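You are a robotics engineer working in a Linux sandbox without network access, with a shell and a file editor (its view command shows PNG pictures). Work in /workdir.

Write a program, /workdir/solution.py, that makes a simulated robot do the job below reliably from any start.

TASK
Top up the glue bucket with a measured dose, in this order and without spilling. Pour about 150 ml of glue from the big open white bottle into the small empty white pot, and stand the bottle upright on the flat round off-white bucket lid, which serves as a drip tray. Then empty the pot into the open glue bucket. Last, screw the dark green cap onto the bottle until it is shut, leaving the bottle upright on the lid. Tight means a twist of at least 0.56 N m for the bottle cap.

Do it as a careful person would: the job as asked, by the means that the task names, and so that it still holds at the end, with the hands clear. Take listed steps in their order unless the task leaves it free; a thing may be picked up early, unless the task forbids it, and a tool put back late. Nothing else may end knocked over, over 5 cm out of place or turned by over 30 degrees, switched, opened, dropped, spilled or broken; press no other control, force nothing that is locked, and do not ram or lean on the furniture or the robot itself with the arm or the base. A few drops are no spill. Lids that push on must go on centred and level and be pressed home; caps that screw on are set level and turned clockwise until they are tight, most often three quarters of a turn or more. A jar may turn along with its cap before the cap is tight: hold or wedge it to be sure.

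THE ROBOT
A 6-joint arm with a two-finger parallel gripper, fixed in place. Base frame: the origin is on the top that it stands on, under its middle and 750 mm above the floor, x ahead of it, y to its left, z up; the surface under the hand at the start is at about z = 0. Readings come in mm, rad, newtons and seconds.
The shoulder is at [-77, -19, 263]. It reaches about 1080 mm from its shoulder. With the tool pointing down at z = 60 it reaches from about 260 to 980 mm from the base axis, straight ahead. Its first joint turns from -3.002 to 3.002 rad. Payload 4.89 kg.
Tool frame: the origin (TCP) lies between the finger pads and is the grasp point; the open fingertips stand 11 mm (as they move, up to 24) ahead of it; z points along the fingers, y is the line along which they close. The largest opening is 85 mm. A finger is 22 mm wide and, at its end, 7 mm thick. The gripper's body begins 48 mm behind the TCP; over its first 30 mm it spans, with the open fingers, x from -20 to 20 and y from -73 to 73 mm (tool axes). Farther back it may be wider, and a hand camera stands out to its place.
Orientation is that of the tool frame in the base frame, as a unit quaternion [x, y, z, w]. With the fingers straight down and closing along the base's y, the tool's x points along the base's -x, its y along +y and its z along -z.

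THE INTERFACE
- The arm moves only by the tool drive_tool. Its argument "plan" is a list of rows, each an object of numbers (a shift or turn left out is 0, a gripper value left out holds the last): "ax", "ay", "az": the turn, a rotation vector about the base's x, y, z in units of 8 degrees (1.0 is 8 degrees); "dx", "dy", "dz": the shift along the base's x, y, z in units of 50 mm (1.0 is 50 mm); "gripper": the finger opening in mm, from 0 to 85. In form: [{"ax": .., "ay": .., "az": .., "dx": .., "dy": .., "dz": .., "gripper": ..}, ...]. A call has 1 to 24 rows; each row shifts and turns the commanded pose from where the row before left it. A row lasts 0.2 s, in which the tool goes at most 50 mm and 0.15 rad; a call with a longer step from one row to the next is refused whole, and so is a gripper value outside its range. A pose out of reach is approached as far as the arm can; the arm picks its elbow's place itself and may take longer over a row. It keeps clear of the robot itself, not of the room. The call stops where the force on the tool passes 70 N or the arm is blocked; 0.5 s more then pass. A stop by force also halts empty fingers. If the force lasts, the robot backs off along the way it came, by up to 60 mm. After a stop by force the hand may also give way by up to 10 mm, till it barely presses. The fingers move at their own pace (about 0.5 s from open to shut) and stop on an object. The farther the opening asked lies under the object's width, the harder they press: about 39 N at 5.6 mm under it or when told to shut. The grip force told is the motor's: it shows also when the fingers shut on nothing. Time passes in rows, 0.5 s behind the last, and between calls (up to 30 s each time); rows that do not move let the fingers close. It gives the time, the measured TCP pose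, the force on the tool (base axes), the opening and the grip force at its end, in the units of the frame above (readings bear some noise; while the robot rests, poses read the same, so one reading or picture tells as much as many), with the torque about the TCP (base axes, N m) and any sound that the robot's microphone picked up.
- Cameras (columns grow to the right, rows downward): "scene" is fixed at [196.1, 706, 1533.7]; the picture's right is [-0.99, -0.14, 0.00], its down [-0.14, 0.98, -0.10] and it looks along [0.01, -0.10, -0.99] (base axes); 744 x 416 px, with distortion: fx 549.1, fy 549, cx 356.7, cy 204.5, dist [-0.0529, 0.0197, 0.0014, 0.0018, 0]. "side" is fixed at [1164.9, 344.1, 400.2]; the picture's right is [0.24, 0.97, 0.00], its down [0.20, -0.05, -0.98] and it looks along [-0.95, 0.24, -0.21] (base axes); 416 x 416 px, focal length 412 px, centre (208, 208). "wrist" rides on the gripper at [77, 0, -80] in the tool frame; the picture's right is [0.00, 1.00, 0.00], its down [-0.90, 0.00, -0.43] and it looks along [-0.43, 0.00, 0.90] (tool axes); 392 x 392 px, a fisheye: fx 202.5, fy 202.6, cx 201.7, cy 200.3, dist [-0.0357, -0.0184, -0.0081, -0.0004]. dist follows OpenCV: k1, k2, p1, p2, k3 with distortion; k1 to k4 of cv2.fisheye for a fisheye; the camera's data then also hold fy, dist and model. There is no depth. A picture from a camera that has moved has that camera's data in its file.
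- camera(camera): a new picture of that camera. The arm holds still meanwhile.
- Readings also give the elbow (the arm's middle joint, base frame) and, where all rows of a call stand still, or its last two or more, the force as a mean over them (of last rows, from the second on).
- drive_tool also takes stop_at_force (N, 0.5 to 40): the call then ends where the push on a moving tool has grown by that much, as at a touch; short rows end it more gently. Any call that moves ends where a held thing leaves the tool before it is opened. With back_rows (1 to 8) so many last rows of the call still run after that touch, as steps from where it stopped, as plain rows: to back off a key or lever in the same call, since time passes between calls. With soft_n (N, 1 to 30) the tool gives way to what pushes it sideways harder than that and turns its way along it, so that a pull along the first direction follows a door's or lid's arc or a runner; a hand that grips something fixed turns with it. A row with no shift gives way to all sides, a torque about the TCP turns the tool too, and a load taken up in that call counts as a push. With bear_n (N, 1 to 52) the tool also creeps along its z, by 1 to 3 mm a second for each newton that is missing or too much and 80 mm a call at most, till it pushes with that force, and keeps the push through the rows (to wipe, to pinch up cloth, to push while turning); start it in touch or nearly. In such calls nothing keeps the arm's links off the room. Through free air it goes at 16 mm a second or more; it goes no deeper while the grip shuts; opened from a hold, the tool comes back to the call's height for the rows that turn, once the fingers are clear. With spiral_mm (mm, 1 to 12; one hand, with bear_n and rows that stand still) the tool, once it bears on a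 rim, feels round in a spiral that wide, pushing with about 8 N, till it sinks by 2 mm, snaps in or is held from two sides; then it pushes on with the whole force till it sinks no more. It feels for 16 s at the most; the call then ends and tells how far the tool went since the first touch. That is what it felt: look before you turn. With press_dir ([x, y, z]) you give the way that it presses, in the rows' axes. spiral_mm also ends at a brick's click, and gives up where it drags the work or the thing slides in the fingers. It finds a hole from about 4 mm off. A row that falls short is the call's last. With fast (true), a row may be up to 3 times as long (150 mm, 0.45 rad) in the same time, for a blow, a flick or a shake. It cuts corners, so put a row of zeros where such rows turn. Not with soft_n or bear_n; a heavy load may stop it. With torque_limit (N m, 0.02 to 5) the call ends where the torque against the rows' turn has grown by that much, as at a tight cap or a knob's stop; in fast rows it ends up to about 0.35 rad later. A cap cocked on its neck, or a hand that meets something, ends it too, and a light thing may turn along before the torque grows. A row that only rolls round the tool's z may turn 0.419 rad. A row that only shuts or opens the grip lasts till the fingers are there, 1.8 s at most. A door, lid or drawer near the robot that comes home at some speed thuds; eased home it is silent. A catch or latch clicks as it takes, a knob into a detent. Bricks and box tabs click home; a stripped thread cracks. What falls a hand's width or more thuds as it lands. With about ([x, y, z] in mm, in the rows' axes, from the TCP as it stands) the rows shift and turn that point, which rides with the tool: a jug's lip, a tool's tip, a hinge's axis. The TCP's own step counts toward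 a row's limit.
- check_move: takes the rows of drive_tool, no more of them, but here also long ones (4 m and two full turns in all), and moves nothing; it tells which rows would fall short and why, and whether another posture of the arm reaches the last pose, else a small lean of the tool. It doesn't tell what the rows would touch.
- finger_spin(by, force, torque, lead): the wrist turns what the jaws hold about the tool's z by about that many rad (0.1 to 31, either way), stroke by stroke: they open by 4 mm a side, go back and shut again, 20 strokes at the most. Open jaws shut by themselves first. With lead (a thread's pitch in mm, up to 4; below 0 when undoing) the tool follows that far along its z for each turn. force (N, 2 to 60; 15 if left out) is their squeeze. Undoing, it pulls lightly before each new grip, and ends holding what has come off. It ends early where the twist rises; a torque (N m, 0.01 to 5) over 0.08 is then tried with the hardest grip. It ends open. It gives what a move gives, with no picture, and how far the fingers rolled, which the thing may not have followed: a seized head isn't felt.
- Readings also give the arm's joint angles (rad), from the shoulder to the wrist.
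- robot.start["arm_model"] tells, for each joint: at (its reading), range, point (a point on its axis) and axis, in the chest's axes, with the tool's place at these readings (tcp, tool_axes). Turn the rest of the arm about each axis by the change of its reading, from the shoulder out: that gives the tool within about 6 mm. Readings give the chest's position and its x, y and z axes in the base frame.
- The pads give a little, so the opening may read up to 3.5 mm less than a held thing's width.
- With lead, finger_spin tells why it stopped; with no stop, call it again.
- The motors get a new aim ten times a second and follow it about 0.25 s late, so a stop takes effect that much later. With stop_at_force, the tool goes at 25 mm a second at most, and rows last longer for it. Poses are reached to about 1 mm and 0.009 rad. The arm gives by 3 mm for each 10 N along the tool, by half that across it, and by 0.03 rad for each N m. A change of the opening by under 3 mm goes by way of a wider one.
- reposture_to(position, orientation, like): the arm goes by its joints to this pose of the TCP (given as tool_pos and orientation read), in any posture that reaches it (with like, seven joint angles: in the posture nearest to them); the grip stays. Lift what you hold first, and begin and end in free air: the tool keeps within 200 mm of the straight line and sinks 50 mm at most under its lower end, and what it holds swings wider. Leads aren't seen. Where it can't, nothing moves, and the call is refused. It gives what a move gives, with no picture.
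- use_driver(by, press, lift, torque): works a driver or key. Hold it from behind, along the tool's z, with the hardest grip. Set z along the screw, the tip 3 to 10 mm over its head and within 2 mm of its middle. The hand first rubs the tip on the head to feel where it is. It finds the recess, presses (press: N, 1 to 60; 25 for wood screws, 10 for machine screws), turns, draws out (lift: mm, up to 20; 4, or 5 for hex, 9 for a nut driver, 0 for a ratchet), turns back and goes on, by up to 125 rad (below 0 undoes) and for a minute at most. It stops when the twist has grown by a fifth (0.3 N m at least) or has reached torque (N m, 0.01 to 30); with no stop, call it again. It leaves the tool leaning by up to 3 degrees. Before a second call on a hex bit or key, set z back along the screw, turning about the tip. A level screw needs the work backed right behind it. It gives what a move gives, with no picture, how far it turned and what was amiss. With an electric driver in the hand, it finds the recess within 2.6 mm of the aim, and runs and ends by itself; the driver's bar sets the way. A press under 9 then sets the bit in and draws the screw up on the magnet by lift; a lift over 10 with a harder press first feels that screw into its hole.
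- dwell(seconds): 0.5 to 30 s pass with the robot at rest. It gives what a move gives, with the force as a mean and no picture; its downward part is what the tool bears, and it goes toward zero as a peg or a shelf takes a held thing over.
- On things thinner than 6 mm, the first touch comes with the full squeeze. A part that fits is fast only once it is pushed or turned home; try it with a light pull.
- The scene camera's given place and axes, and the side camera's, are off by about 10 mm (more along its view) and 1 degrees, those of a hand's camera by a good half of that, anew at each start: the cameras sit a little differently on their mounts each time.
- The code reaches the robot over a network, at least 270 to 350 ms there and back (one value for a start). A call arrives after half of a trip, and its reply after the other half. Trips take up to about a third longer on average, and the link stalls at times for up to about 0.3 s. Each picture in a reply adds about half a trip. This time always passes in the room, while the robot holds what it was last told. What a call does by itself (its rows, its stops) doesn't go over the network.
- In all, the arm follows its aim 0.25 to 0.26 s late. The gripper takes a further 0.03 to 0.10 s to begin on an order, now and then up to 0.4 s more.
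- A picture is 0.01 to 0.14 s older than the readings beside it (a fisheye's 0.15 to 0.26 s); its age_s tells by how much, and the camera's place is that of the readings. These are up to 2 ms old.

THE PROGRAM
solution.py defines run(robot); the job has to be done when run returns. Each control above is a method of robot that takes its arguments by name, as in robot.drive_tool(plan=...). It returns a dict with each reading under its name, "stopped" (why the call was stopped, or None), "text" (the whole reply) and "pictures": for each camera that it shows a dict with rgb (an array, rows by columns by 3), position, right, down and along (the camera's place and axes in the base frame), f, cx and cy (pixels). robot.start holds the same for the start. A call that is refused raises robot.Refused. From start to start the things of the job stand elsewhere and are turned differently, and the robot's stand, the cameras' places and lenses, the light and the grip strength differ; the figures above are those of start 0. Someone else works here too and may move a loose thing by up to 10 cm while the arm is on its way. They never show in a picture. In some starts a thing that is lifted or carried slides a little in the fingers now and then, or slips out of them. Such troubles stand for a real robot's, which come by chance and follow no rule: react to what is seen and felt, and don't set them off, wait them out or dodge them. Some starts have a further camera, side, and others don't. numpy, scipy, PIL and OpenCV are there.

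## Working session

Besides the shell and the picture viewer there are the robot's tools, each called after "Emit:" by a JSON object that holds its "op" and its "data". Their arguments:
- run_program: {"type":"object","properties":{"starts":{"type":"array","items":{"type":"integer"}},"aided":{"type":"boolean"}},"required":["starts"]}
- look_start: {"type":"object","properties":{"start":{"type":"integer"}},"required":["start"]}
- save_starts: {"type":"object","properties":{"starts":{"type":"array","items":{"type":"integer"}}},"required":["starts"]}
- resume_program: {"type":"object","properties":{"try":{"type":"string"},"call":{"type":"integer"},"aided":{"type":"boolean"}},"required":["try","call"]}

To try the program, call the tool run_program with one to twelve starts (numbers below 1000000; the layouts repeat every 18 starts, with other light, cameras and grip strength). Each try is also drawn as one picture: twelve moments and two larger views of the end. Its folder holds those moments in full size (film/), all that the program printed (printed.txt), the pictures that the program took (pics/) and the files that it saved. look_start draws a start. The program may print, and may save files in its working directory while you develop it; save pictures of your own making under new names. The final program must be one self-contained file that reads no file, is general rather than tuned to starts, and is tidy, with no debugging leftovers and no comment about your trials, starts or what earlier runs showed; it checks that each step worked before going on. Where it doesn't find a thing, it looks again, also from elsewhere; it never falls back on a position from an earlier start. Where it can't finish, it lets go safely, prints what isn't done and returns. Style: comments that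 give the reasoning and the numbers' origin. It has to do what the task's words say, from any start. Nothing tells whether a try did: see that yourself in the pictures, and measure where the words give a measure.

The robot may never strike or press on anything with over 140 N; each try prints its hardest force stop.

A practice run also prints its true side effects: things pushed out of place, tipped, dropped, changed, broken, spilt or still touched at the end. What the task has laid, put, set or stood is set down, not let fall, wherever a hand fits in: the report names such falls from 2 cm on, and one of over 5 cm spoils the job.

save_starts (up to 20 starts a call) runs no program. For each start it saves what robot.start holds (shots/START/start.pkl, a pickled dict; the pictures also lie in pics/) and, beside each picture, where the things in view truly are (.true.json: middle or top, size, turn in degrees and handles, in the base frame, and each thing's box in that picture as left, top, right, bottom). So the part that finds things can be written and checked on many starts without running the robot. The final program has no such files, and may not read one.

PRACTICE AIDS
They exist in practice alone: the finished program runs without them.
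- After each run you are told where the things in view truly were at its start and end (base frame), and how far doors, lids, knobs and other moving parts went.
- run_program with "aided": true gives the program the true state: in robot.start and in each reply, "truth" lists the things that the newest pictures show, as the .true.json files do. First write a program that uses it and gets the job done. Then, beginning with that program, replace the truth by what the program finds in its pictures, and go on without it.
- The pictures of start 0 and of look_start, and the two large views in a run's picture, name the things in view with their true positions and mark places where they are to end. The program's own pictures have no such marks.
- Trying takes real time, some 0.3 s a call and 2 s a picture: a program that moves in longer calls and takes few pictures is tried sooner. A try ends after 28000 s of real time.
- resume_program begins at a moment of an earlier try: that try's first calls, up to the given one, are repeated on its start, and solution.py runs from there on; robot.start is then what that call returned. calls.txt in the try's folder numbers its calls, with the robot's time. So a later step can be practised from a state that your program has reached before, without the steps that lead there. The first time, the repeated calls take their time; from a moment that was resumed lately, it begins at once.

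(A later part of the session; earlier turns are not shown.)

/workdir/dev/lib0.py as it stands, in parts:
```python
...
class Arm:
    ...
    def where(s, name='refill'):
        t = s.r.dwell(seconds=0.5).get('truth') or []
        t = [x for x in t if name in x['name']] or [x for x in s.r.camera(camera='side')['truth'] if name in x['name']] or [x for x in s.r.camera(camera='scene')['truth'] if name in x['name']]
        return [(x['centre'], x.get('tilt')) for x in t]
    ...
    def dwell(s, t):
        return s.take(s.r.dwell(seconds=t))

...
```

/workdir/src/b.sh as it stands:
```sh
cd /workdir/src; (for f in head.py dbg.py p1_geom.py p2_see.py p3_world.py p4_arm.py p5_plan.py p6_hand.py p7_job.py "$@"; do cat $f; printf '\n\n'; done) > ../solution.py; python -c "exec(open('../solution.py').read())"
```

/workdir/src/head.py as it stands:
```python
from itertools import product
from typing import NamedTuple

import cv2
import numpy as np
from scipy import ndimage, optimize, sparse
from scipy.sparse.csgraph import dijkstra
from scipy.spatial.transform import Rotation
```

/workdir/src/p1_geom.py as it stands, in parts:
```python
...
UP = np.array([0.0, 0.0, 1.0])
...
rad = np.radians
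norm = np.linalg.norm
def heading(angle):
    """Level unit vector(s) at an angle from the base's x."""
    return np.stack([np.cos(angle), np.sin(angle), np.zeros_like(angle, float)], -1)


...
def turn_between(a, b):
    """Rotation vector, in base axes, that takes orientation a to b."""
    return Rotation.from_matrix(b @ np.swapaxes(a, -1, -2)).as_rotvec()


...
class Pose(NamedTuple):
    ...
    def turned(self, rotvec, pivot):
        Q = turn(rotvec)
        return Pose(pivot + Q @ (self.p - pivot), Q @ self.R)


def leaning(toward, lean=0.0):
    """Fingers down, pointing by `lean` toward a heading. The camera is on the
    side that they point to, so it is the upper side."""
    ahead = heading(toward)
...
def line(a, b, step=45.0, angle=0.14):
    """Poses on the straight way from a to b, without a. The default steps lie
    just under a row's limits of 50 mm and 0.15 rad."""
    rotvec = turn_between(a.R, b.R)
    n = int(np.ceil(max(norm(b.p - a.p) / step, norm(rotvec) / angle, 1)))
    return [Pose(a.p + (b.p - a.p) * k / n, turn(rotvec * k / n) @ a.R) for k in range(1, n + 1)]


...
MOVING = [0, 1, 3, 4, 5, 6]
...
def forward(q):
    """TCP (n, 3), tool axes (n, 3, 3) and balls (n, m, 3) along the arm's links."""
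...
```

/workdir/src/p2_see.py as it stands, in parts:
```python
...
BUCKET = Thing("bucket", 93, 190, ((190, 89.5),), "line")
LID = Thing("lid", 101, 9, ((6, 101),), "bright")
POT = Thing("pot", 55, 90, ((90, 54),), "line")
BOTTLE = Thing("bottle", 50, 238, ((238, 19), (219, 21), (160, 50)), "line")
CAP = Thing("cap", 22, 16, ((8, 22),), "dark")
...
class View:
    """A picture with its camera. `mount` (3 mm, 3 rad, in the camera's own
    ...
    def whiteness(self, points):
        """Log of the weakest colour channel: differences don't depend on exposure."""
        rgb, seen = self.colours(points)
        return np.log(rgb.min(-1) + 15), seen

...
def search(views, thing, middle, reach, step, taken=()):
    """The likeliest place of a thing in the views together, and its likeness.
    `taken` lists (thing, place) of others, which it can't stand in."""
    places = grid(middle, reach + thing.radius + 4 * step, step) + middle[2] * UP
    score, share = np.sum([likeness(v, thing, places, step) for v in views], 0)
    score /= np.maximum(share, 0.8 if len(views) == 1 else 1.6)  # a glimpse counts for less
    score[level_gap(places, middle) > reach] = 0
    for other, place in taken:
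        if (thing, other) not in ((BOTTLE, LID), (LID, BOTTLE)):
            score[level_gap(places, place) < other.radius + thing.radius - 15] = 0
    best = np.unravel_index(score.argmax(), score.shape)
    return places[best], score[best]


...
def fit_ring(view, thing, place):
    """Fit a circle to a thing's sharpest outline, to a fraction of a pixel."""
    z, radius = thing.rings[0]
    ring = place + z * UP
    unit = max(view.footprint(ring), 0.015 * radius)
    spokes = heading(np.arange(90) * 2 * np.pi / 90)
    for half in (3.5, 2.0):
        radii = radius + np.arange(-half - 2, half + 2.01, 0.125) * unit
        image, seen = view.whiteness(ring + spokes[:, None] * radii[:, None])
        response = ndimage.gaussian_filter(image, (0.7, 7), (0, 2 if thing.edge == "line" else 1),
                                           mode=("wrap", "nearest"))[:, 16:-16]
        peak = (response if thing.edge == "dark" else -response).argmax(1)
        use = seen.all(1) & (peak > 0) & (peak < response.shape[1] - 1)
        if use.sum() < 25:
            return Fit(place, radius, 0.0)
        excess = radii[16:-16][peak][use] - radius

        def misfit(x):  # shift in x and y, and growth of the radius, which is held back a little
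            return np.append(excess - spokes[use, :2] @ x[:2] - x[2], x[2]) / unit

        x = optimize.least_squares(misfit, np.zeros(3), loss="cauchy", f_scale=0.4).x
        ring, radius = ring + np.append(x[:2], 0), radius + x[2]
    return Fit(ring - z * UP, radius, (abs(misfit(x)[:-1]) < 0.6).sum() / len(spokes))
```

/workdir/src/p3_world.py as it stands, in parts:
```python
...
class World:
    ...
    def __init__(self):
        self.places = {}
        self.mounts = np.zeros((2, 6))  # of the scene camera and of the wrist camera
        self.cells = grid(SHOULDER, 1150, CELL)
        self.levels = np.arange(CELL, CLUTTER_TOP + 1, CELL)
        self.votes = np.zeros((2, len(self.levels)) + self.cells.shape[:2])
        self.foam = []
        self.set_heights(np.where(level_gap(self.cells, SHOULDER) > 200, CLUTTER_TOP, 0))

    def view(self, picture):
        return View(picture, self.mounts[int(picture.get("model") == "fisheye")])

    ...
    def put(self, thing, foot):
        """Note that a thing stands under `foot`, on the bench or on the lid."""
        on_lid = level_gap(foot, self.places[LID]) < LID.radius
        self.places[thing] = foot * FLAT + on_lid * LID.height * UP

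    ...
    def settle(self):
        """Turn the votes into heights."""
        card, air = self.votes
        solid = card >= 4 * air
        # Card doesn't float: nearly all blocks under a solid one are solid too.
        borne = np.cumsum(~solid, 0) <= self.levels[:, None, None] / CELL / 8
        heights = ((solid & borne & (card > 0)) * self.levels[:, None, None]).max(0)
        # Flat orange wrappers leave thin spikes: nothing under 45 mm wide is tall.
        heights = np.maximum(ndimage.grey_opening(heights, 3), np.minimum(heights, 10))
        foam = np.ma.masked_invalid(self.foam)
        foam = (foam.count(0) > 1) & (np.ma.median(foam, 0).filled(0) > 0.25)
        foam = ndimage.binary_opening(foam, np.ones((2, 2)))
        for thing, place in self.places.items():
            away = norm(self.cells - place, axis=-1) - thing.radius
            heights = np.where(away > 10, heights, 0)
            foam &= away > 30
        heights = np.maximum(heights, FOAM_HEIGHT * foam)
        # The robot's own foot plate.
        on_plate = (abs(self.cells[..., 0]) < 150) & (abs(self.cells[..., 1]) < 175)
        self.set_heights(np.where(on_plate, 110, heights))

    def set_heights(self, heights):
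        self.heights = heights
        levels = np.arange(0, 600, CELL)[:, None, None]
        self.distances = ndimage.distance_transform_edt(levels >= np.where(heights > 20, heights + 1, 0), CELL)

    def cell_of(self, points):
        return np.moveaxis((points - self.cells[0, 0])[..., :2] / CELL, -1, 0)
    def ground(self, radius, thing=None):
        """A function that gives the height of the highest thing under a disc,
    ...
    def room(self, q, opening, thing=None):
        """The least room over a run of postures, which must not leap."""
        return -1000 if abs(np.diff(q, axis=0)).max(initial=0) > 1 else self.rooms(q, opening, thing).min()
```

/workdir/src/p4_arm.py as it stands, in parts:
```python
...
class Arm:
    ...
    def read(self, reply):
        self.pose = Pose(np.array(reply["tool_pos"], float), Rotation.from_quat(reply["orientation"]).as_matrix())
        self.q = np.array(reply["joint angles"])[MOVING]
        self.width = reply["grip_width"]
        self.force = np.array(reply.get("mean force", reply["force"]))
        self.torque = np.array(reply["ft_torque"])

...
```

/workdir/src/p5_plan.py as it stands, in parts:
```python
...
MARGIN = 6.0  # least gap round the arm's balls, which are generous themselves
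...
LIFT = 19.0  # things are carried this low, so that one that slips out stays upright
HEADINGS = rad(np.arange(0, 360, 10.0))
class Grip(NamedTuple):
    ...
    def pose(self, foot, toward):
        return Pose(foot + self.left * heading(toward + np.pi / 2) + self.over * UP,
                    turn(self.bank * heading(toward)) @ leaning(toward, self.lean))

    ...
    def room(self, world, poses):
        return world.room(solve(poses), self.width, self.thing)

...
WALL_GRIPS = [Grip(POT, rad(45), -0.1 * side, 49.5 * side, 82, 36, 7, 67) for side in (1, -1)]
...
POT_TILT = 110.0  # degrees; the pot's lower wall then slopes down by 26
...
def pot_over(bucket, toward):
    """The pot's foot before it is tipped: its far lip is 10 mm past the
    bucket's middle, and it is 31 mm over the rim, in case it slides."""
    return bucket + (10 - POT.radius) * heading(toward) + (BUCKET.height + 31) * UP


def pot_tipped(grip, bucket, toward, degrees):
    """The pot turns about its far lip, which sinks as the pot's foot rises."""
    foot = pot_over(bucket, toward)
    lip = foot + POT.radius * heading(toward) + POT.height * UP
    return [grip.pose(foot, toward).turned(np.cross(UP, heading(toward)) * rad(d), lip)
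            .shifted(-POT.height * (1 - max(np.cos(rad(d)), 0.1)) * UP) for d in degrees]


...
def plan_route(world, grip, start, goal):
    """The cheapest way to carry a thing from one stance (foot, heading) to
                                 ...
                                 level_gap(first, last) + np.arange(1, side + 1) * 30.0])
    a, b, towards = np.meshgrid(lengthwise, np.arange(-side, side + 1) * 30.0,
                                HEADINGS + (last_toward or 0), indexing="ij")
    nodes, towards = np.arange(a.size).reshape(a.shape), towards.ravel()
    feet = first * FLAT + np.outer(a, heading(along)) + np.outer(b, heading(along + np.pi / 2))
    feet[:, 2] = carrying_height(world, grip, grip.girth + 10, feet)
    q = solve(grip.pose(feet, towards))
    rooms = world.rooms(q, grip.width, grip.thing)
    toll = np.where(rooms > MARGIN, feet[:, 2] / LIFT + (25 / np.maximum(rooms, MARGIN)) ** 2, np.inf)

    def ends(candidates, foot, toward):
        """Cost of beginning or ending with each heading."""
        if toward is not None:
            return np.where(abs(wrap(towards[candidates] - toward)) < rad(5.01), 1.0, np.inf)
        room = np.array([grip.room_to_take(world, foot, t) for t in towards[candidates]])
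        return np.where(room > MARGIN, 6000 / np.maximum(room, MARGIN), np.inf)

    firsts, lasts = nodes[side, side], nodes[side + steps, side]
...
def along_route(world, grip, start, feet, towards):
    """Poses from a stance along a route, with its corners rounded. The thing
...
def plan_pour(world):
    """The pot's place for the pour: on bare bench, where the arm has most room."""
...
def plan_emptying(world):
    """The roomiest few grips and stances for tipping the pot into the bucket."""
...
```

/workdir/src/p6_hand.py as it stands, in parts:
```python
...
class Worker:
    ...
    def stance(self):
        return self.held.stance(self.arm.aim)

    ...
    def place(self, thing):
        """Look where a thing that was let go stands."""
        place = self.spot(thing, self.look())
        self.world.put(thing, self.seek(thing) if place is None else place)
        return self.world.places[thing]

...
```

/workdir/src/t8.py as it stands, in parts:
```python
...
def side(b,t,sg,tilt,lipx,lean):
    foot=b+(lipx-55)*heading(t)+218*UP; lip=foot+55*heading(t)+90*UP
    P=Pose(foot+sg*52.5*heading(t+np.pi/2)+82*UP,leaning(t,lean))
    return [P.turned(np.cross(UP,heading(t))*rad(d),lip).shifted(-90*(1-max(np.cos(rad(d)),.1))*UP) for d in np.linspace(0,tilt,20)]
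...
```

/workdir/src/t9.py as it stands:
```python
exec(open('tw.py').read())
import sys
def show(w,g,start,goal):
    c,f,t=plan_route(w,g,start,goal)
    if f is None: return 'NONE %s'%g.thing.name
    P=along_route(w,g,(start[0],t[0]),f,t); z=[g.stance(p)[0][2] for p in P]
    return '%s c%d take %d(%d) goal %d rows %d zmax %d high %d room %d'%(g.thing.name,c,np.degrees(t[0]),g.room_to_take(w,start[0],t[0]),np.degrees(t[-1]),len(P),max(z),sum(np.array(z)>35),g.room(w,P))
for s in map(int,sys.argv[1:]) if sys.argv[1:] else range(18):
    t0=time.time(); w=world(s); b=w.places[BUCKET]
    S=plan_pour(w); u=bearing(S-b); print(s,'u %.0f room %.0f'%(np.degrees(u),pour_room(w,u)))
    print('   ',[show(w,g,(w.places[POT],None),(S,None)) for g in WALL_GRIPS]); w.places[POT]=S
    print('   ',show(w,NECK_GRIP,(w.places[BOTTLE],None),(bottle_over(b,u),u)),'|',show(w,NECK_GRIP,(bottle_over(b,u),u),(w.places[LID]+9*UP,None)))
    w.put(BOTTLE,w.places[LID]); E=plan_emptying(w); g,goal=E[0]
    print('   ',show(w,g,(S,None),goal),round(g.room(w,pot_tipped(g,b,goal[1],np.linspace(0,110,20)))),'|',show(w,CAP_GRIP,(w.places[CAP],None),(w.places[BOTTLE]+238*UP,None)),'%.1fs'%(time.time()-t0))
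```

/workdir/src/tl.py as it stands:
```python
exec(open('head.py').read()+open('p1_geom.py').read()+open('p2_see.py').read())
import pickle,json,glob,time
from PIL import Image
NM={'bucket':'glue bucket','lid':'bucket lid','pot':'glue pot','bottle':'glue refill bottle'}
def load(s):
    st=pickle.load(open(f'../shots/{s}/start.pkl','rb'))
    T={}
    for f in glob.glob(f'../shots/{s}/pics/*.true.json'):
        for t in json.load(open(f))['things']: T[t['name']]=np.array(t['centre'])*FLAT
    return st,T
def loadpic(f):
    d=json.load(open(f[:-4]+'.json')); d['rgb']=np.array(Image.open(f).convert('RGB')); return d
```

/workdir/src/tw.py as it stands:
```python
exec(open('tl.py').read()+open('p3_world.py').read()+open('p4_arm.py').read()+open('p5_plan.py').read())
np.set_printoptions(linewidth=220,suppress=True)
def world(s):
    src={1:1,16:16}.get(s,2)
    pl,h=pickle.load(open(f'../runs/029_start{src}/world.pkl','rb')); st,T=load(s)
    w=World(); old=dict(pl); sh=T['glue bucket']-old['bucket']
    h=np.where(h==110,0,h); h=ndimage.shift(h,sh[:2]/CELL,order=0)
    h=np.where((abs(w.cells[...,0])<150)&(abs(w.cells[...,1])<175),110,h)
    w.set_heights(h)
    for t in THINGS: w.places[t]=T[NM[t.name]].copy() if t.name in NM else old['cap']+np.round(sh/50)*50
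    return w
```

```bash
cd /workdir/src; cp -r /workdir/src /workdir/src_bak1; python - <<'EOF'
import re
def sub(f, a, b, n=1):
    s=open(f).read(); assert s.count(a)>=1, (f,a); s=s.replace(a,b) if n==0 else s.replace(a,b,n); open(f,'w').write(s)

# seeing: silhouette of solid things
sub('p2_see.py','''    spokes = heading(np.arange(90) * 2 * np.pi / 90)
    for half in (3.5, 2.0):
        radii = radius + np.arange(-half - 2, half + 2.01, 0.125) * unit
        image, seen = view.whiteness(ring + spokes[:, None] * radii[:, None])
''','''    spokes = heading(np.arange(90) * 2 * np.pi / 90)
    # Seen aslant, the cap's outline is drawn out by its side.
    sight = ring - view.place
    bulge = (thing is CAP) * 0.4 * thing.height * abs(spokes @ sight / sight[2])
    for half in (3.5, 2.0):
        radii = radius + np.arange(-half - 2, half + 2.01, 0.125) * unit
        image, seen = view.whiteness(ring + spokes[:, None] * (radii + bulge[:, None])[..., None])
''')
sub('p2_see.py','''        if (thing, other) not in ((BOTTLE, LID), (LID, BOTTLE)):
''','''        if {thing, other} != {BOTTLE, LID} and abs(place[2] - middle[2]) <= LID.height:
''')
EOF
cat > t11.py <<'EOF'
exec(open('tl.py').read())
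import sys
# cap fit against the truth printed in the run
for run,cap in (('035_start0',None),('035_start1',None),('035_start5',None)):
    txt=open(f'../runs/{run}/printed.txt').read()
    import re
    m=re.search(r"'le cap', \[([-\d.]+), ([-\d.]+), 8.0",txt); c=np.array([float(m[1]),float(m[2]),0])
    for f in sorted(glob.glob(f'../runs/{run}/pics/*_wrist.png')):
        v=View(loadpic(f))
        if norm(v.place-c)<420:
            p,s=search([v],CAP,c,20,2.5); fit=fit_ring(v,CAP,p)
            if s>0.3: print(run,f[-13:],'d %.0f'%norm(v.place-c),(fit.place-c).round(1),'s %.2f sh %.2f r %.1f'%(s,fit.share,fit.radius), (v.place-c).round())
EOF
python t11.py; sed -i 's/0.4 \* thing.height/0.5 * thing.height/' p2_see.py; python t11.py;  sed -i 's/0.5 \* thing.height/0.0 * thing.height/' p2_see.py; python t11.py
```

```text
035_start0 053_wrist.png d 226 [ 1.6 -5.   0. ] s 0.75 sh 1.00 r 21.5 [ 32.  70. 213.]
035_start0 055_wrist.png d 226 [ 1.5 -4.9  0. ] s 0.75 sh 0.99 r 21.5 [ 32.  70. 213.]
035_start0 058_wrist.png d 175 [ 2.2 -4.5  0. ] s 0.73 sh 0.90 r 21.5 [ 33.  67. 159.]
035_start0 073_wrist.png d 130 [ 1.8 21.7  0. ] s 0.33 sh 0.30 r 21.8 [ 71. -33. 103.]
035_start1 053_wrist.png d 225 [ 0.9 -2.2  0. ] s 0.75 sh 0.96 r 21.0 [ 32. -68. 212.]
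035_start1 055_wrist.png d 225 [ 0.9 -2.2  0. ] s 0.76 sh 0.97 r 21.0 [ 32. -68. 212.]
035_start1 058_wrist.png d 176 [ 0.8 -2.9  0. ] s 0.77 sh 0.81 r 20.7 [ 27. -70. 159.]
035_start1 073_wrist.png d 128 [-3.7 -2.9  0. ] s 0.39 sh 0.41 r 22.2 [-71. -28. 103.]
035_start5 054_wrist.png d 225 [1.6 1.2 0. ] s 0.83 sh 1.00 r 21.0 [ 46.  60. 212.]
035_start5 056_wrist.png d 226 [1.7 1.1 0. ] s 0.84 sh 1.00 r 21.0 [ 46.  60. 213.]
035_start5 059_wrist.png d 176 [1.7 1.3 0. ] s 0.81 sh 0.82 r 20.8 [ 44.  63. 159.]
035_start5 074_wrist.png d 131 [ 13.8 -13.3   0. ] s 0.34 sh 0.29 r 22.0 [ 64. -48. 103.]
035_start0 053_wrist.png d 226 [ 1.6 -4.9  0. ] s 0.75 sh 0.90 r 21.0 [ 32.  70. 213.]
035_start0 055_wrist.png d 226 [ 1.5 -4.9  0. ] s 0.75 sh 0.94 r 21.0 [ 32.  70. 213.]
035_start0 058_wrist.png d 175 [ 2.2 -4.5  0. ] s 0.73 sh 0.78 r 20.8 [ 33.  67. 159.]
035_start0 073_wrist.png d 130 [ 1.1 19.8  0. ] s 0.33 sh 0.19 r 21.9 [ 71. -33. 103.]
035_start1 053_wrist.png d 225 [ 0.8 -2.2  0. ] s 0.75 sh 0.88 r 20.6 [ 32. -68. 212.]
035_start1 055_wrist.png d 225 [ 0.9 -2.2  0. ] s 0.76 sh 0.88 r 20.6 [ 32. -68. 212.]
035_start1 058_wrist.png d 176 [ 1.2 -4.   0. ] s 0.77 sh 0.50 r 21.0 [ 27. -70. 159.]
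035_start1 073_wrist.png d 128 [-3.6 -2.9  0. ] s 0.39 sh 0.46 r 21.4 [-71. -28. 103.]
035_start5 054_wrist.png d 225 [1.6 1.1 0. ] s 0.83 sh 0.91 r 20.6 [ 46.  60. 212.]
035_start5 056_wrist.png d 226 [1.6 1.2 0. ] s 0.84 sh 0.91 r 20.6 [ 46.  60. 213.]
035_start5 059_wrist.png d 176 [1.7 1.3 0. ] s 0.81 sh 0.80 r 20.2 [ 44.  63. 159.]
035_start5 074_wrist.png d 131 [ 13.9 -13.1   0. ] s 0.34 sh 0.28 r 21.3 [ 64. -48. 103.]
035_start0 053_wrist.png d 226 [ 1.3 -5.1  0. ] s 0.75 sh 0.53 r 23.1 [ 32.  70. 213.]
035_start0 055_wrist.png d 226 [ 1.3 -4.9  0. ] s 0.75 sh 0.53 r 23.2 [ 32.  70. 213.]
035_start0 058_wrist.png d 175 [ 3.4 -1.5  0. ] s 0.73 sh 0.58 r 21.5 [ 33.  67. 159.]
035_start0 073_wrist.png d 130 [ 1.3 20.4  0. ] s 0.33 sh 0.30 r 21.7 [ 71. -33. 103.]
035_start1 053_wrist.png d 225 [ 0.9 -2.2  0. ] s 0.75 sh 0.79 r 22.6 [ 32. -68. 212.]
035_start1 055_wrist.png d 225 [ 0.9 -2.2  0. ] s 0.76 sh 0.78 r 22.5 [ 32. -68. 212.]
035_start1 058_wrist.png d 176 [ 1.3 -4.1  0. ] s 0.77 sh 0.39 r 22.1 [ 27. -70. 159.]
035_start1 073_wrist.png d 128 [-5.2 -4.8  0. ] s 0.39 sh 0.42 r 21.8 [-71. -28. 103.]
035_start5 054_wrist.png d 225 [1.4 1.1 0. ] s 0.83 sh 0.57 r 22.6 [ 46.  60. 212.]
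035_start5 056_wrist.png d 226 [1.4 0.9 0. ] s 0.84 sh 0.59 r 22.5 [ 46.  60. 213.]
035_start5 059_wrist.png d 176 [2.  1.3 0. ] s 0.81 sh 0.30 r 23.1 [ 44.  63. 159.]
035_start5 074_wrist.png d 131 [ 14.3 -12.5   0. ] s 0.34 sh 0.29 r 21.5 [ 64. -48. 103.]
```

```bash
cd /workdir/src; sed -i 's/0.0 \* thing.height/0.4 * thing.height/' p2_see.py; python - <<'EOF'
def sub(f, a, b):
    s=open(f).read(); assert s.count(a)==1, (f,a,s.count(a)); open(f,'w').write(s.replace(a,b))
sub('p2_see.py',"# Seen aslant, the cap's outline is drawn out by its side.","# Seen aslant, the cap's outline is drawn out by its side, less its rounded edges.")
sub('head.py','from scipy.spatial.transform','from scipy.spatial import ConvexHull\nfrom scipy.spatial.transform')
sub('p1_geom.py','''        return Pose(pivot + Q @ (self.p - pivot), Q @ self.R)
''','''        return Pose(pivot + Q @ (self.p - pivot), Q @ self.R)

    def rolled(self, angle):
        """Turned clockwise, as seen from above."""
        return self.turned(-angle * UP, self.p)
''')
sub('p3_world.py','''        self.foam = []
''','''        self.foam = []
        self.bench = None  # the edges of an area that is known to be bench
''')
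sub('p3_world.py','''        self.set_heights(np.where(on_plate, 110, heights))
''','''        self.set_heights(np.where(on_plate, 110, heights))
        # Bench and floor look alike, but between the things and the robot there is bench.
        self.bench = ConvexHull([(0, 0)] + [place[:2] for place in self.places.values()]).equations

    def off_bench(self, points):
        """How far points may lie beyond the bench's edge."""
        return np.maximum((points[:, :2] @ self.bench[:, :2].T + self.bench[:, 2]).max(1), 0)
''')
sub('p5_plan.py','''    toll = np.where(rooms > MARGIN, feet[:, 2] / LIFT + (25 / np.maximum(rooms, MARGIN)) ** 2, np.inf)
''','''    toll = feet[:, 2] / LIFT + (25 / np.maximum(rooms, MARGIN)) ** 2 + world.off_bench(feet) / 30
    toll[rooms <= MARGIN] = np.inf
''')
sub('tw.py','    return w','    w.bench=ConvexHull([(0,0)]+[p[:2] for p in w.places.values()]).equations\n    return w')
EOF
cat > p4_arm.py <<'EOF'
# --------------------------------------------------------------------- arm

GIVE = np.array([0.15, 0.15, 0.3])  # mm for each N on a hand that points down


class Trouble(Exception):
    """A step did not work; it may be tried again from a safe state."""


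class Arm:
    """The robot's controls in terms of poses. Rows count from the commanded
    pose, which `aim` follows."""

    def __init__(self, robot):
        self.robot = robot
        self.read(robot.start)
        self.aim = self.pose

    def read(self, reply):
        self.pose = Pose(np.array(reply["tool_pos"], float), Rotation.from_quat(reply["orientation"]).as_matrix())
        self.q = np.array(reply["joint angles"])[MOVING]
        self.width = reply["grip_width"]
        self.force = np.array(reply.get("mean force", reply["force"]))
        self.torque = np.array(reply["ft_torque"])

    def attempt(self, poses, opening=None, **options):
        """One row for each pose. Gives why the arm stopped early, or None."""
        for first in range(0, len(poses), 24):
            rows = poses[first:first + 24]
            plan = []
            for a, b in zip([self.aim] + rows, rows):
                step = np.append(turn_between(a.R, b.R) / rad(8), (b.p - a.p) / 50)
                plan.append(dict(zip(("ax", "ay", "az", "dx", "dy", "dz"), step.round(6).tolist())))
            if opening is not None:
                plan[0]["gripper"] = float(opening)
            try:
                reply = self.robot.drive_tool(plan=plan, **options)
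            except self.robot.Refused as refusal:
                return "the move was refused: %s" % refusal
            self.read(reply)
            stopped, self.aim = reply["stopped"], rows[-1]
            if not stopped and (norm(self.pose.p - self.aim.p) > 15 + GIVE[2] * norm(self.force)
                                or norm(turn_between(self.pose.R, self.aim.R)) > 0.12):
                stopped = "the arm fell short"
            if stopped or "bear_n" in options:
                self.aim = self.pose
            if stopped:
                return stopped
        return None

    def follow(self, poses, opening=None, **options):
        stopped = self.attempt(poses, opening, **options)
        if stopped:
            raise Trouble(stopped)

    def go(self, pose, step=45.0):
        self.follow(line(self.aim, pose, step))

    def settle(self, pose, step=20.0):
        """Go to a pose, then take out the millimetre or two by which it is missed."""
        self.go(pose, step)
        self.aim = self.pose
        self.go(pose)

    def touch(self, pose, force, step=5.0):
        """Go toward a pose until something pushes back. Tells whether it did."""
        stopped = self.attempt(line(self.aim, pose, step), stop_at_force=force)
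        if stopped and "as much as was asked" not in stopped:
            raise Trouble(stopped)
        return bool(stopped)

    def grip(self, opening):
        self.attempt([self.aim], opening)

    def rest(self, seconds):
        self.read(self.robot.dwell(seconds=seconds))

    def picture(self, camera):
        return self.robot.camera(camera=camera)["pictures"][camera]


def joint_path(corners):
    """Joint angles along straight lines between corners, close enough for rows."""
    path = []
    for a, b in zip(corners, corners[1:]):
        if path and (a == b).all():
            continue
        count = 8
        for _ in range(3):
            q = np.linspace(a, b, count + 1)
            p, R, _ = forward(q)
            longest = max(norm(np.diff(p, axis=0), axis=1).max() / 45,
                          norm(turn_between(R[:-1], R[1:]), axis=1).max() / 0.135)
            count = max(int(np.ceil(count * longest)), 1)
        path.append(np.linspace(a, b, count + 1)[1:])
    return np.vstack(path)


def poses_of(path):
    return [Pose(p, R) for p, R, _ in zip(*forward(path))]
EOF
python t9.py 0 1 5 7 14 16
```

```text
0 u 150 room 40
    ['pot c1154 take 29(40) goal -69 rows 34 zmax 28 high 0 room 45', 'pot c1096 take 340(49) goal 239 rows 33 zmax 28 high 0 room 50']
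    bottle c2828 take 450(67) goal 510 rows 39 zmax 221 high 18 room 25 | bottle c2372 take 150(27) goal 170 rows 30 zmax 221 high 21 room 50
    pot c2077 take 670(81) goal 710 rows 23 zmax 221 high 17 room 51 53 | cap c3317 take 180(22) goal 190 rows 29 zmax 278 high 22 room 24 2.3s
1 u -78 room 28
    ['pot c846 take 100(121) goal 40 rows 24 zmax 19 high 0 room 50', 'pot c873 take 170(74) goal 310 rows 30 zmax 19 high 0 room 50']
    bottle c2596 take -68(85) goal -78 rows 33 zmax 220 high 16 room 28 | bottle c2517 take 280(21) goal 280 rows 20 zmax 221 high 15 room 27
    pot c4916 take 420(51) goal 670 rows 73 zmax 220 high 63 room 6 55 | cap c3026 take 190(116) goal 220 rows 29 zmax 278 high 15 room 24 2.3s
5 u 132 room 36
    ['pot c1366 take 40(52) goal -149 rows 40 zmax 19 high 0 room 50', 'pot c1541 take 0(64) goal -210 rows 47 zmax 19 high 0 room 22']
    bottle c2498 take 202(54) goal 132 rows 33 zmax 221 high 15 room 50 | bottle c2655 take 130(24) goal 90 rows 39 zmax 221 high 19 room 25
    pot c2009 take 660(87) goal 710 rows 23 zmax 221 high 15 room 50 51 | NONE cap 2.3s
7 u 120 room 15
    ['pot c921 take 40(86) goal 29 rows 19 zmax 28 high 0 room 60', 'pot c931 take 20(87) goal -59 rows 33 zmax 19 high 0 room 50']
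    bottle c2892 take 169(32) goal 119 rows 40 zmax 220 high 21 room 32 | bottle c2167 take 119(16) goal 170 rows 24 zmax 221 high 20 room 37
    pot c1951 take 330(59) goal 329 rows 22 zmax 221 high 13 room 52 37 | cap c4013 take 170(42) goal 140 rows 37 zmax 278 high 27 room 13 2.3s
14 u 111 room 22
    ['pot c736 take 20(80) goal -109 rows 30 zmax 19 high 0 room 50', 'pot c768 take 310(52) goal 180 rows 29 zmax 19 high 0 room 52']
    bottle c2528 take 201(60) goal 111 rows 37 zmax 221 high 19 room 44 | bottle c2500 take 110(11) goal 170 rows 37 zmax 221 high 21 room 34
    pot c2012 take 349(52) goal 329 rows 25 zmax 221 high 15 room 52 37 | cap c3192 take 160(24) goal 170 rows 18 zmax 278 high 17 room 18 2.2s
16 u -30 room 28
    ['pot c1806 take 150(118) goal 40 rows 33 zmax 49 high 7 room 25', 'pot c1871 take 280(50) goal 350 rows 29 zmax 48 high 7 room 25']
    bottle c2439 take -20(67) goal -30 rows 22 zmax 220 high 15 room 27 | bottle c2561 take 330(23) goal 330 rows 20 zmax 221 high 15 room 27
    pot c5203 take 460(53) goal 700 rows 56 zmax 221 high 51 room -36 55 | cap c3024 take 290(124) goal 280 rows 29 zmax 278 high 15 room 23 2.2s
```

```bash
cd /workdir/src; cat > t12.py <<'EOF'
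exec(open('tw.py').read())
import sys
for s in map(int,sys.argv[1:]) if sys.argv[1:] else range(18):
    w=world(s); b=w.places[BUCKET]; S=plan_pour(w); w.places[POT]=S; w.put(BOTTLE,w.places[LID])
    E8=plan_emptying(w); out=[]
    clutter = w.ground(POT.radius + 20, POT)
    for g,t in product(WALL_GRIPS,HEADINGS[::2]):
        foot=pot_over(b,t); room=g.room(w,pot_tipped(g,b,t,np.linspace(0,POT_TILT,20)))
        if room>=MARGIN and clutter(foot[None])[0] <= foot[2] - 20:
            c,f,tw=plan_route(w,g,(S,None),(foot,t))
            if f is None: continue
            P=along_route(w,g,(S,tw[0]),f,tw); z=np.array([g.stance(p)[0][2] for p in P])
            out.append((int(c),int(np.degrees(t)),int(np.sign(g.left)),int(room),int((z>35).sum()),int(g.room(w,P))))
    print(s,'top8',[(int(np.degrees(e[1][1])),int(np.sign(e[0].left))) for e in E8]); print('    ',sorted(out)[:7])
EOF
python t12.py 0 1 2 3 4 5 6 7 8 > /tmp/a.txt & python t12.py 9 10 11 12 13 14 15 16 17 > /tmp/b.txt; wait; cat /tmp/a.txt /tmp/b.txt
```

```text
0 top8 [(350, 1), (340, 1), (0, 1), (330, 1), (140, -1)]
     [(1811, 320, 1, 8, 13, 54), (1995, 0, 1, 45, 13, 45), (2030, 340, 1, 48, 16, 50), (2434, 220, -1, 7, 18, 57), (2816, 180, -1, 6, 21, 29), (2935, 160, -1, 16, 19, 18), (2956, 140, -1, 25, 21, 23)]
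1 top8 [(310, -1), (130, 1), (290, -1), (300, -1), (280, -1), (140, 1), (119, 1), (150, 1)]
     [(2094, 100, 1, 17, 19, 65), (2174, 119, 1, 45, 16, 65), (2454, 140, 1, 53, 18, 53), (4504, 280, -1, 53, 37, 9), (4838, 300, -1, 55, 47, -17), (5158, 320, -1, 25, 43, -36)]
2 top8 [(350, 1), (340, 1), (330, 1), (0, 1), (140, -1)]
     [(1816, 340, 1, 50, 13, 51), (2082, 0, 1, 36, 13, 45), (3029, 160, -1, 18, 29, 33), (3238, 140, -1, 31, 21, 24)]
3 top8 [(350, 1), (340, 1), (330, 1), (0, 1), (140, -1)]
     [(1816, 340, 1, 50, 13, 51), (2082, 0, 1, 36, 13, 45), (3029, 160, -1, 18, 29, 33), (3238, 140, -1, 31, 21, 24)]
4 top8 [(350, 1), (340, 1), (330, 1), (0, 1), (140, -1)]
     [(1816, 340, 1, 50, 13, 51), (2082, 0, 1, 36, 13, 45), (3025, 160, -1, 18, 29, 33), (3238, 140, -1, 31, 21, 24)]
5 top8 [(350, 1), (340, 1), (330, 1), (0, 1), (140, -1)]
     [(1805, 340, 1, 50, 14, 51), (2078, 0, 1, 36, 15, 45), (2611, 160, -1, 18, 17, 67), (2757, 140, -1, 31, 17, 44)]
6 top8 [(350, 1), (340, 1), (330, 1), (0, 1), (140, -1)]
     [(1816, 340, 1, 50, 13, 51), (2082, 0, 1, 36, 13, 45), (3029, 160, -1, 18, 29, 33), (3238, 140, -1, 31, 21, 24)]
7 top8 [(330, 1), (340, 1)]
     [(1969, 340, 1, 30, 13, 51), (2853, 180, -1, 6, 27, 15), (3108, 160, -1, 17, 31, 15)]
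8 top8 [(350, 1), (340, 1), (330, 1), (0, 1), (140, -1)]
     [(1816, 340, 1, 50, 13, 51), (2082, 0, 1, 36, 13, 45), (3025, 160, -1, 18, 29, 33), (3238, 140, -1, 31, 21, 24)]
9 top8 [(350, 1), (340, 1), (330, 1), (0, 1), (140, -1)]
     [(1816, 340, 1, 50, 13, 51), (2082, 0, 1, 36, 13, 45), (3024, 160, -1, 18, 29, 33), (3238, 140, -1, 31, 21, 24)]
10 top8 [(350, 1), (340, 1), (0, 1), (330, 1), (140, -1)]
     [(1807, 320, 1, 8, 13, 54), (1995, 0, 1, 45, 13, 45), (2026, 340, 1, 48, 15, 50), (2437, 220, -1, 7, 18, 74), (2813, 180, -1, 6, 21, 27), (2930, 160, -1, 16, 21, 0), (3055, 140, -1, 25, 20, 12)]
11 top8 [(350, 1), (340, 1), (330, 1), (0, 1), (140, -1)]
     [(1816, 340, 1, 50, 13, 51), (2082, 0, 1, 36, 13, 45), (3022, 160, -1, 18, 29, 33), (3238, 140, -1, 31, 21, 24)]
12 top8 [(350, 1), (340, 1), (0, 1), (330, 1), (140, -1)]
     [(1807, 320, 1, 8, 13, 54), (1995, 0, 1, 45, 13, 45), (2026, 340, 1, 48, 15, 50), (2429, 220, -1, 7, 18, 74), (2803, 180, -1, 6, 21, 27), (2926, 160, -1, 16, 21, 0), (3055, 140, -1, 25, 20, 12)]
13 top8 [(350, 1), (340, 1), (330, 1), (0, 1), (140, -1)]
     [(1805, 340, 1, 50, 14, 51), (2078, 0, 1, 36, 15, 45), (2833, 160, -1, 18, 25, 55), (2901, 140, -1, 31, 25, 40)]
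14 top8 [(330, 1), (340, 1)]
     [(1865, 340, 1, 30, 13, 51), (2362, 180, -1, 6, 19, 55), (2479, 160, -1, 17, 17, 52)]
15 top8 [(350, 1), (340, 1), (330, 1), (0, 1), (140, -1)]
     [(1789, 340, 1, 50, 13, 51), (2061, 0, 1, 36, 13, 45), (3026, 160, -1, 18, 25, 24), (3146, 140, -1, 31, 21, 23)]
16 top8 [(340, -1), (350, -1), (180, 1), (330, -1), (170, 1), (0, -1), (190, 1), (160, 1)]
     [(2564, 140, 1, 8, 18, 63), (2621, 160, 1, 31, 18, 65), (2880, 180, 1, 55, 22, 46), (4827, 0, -1, 38, 25, 6), (5203, 340, -1, 55, 51, -36)]
17 top8 [(350, 1), (340, 1), (330, 1), (0, 1), (140, -1)]
     [(1826, 340, 1, 50, 13, 51), (2089, 0, 1, 36, 14, 45), (3117, 160, -1, 18, 31, 35), (3332, 140, -1, 31, 35, 37)]
```

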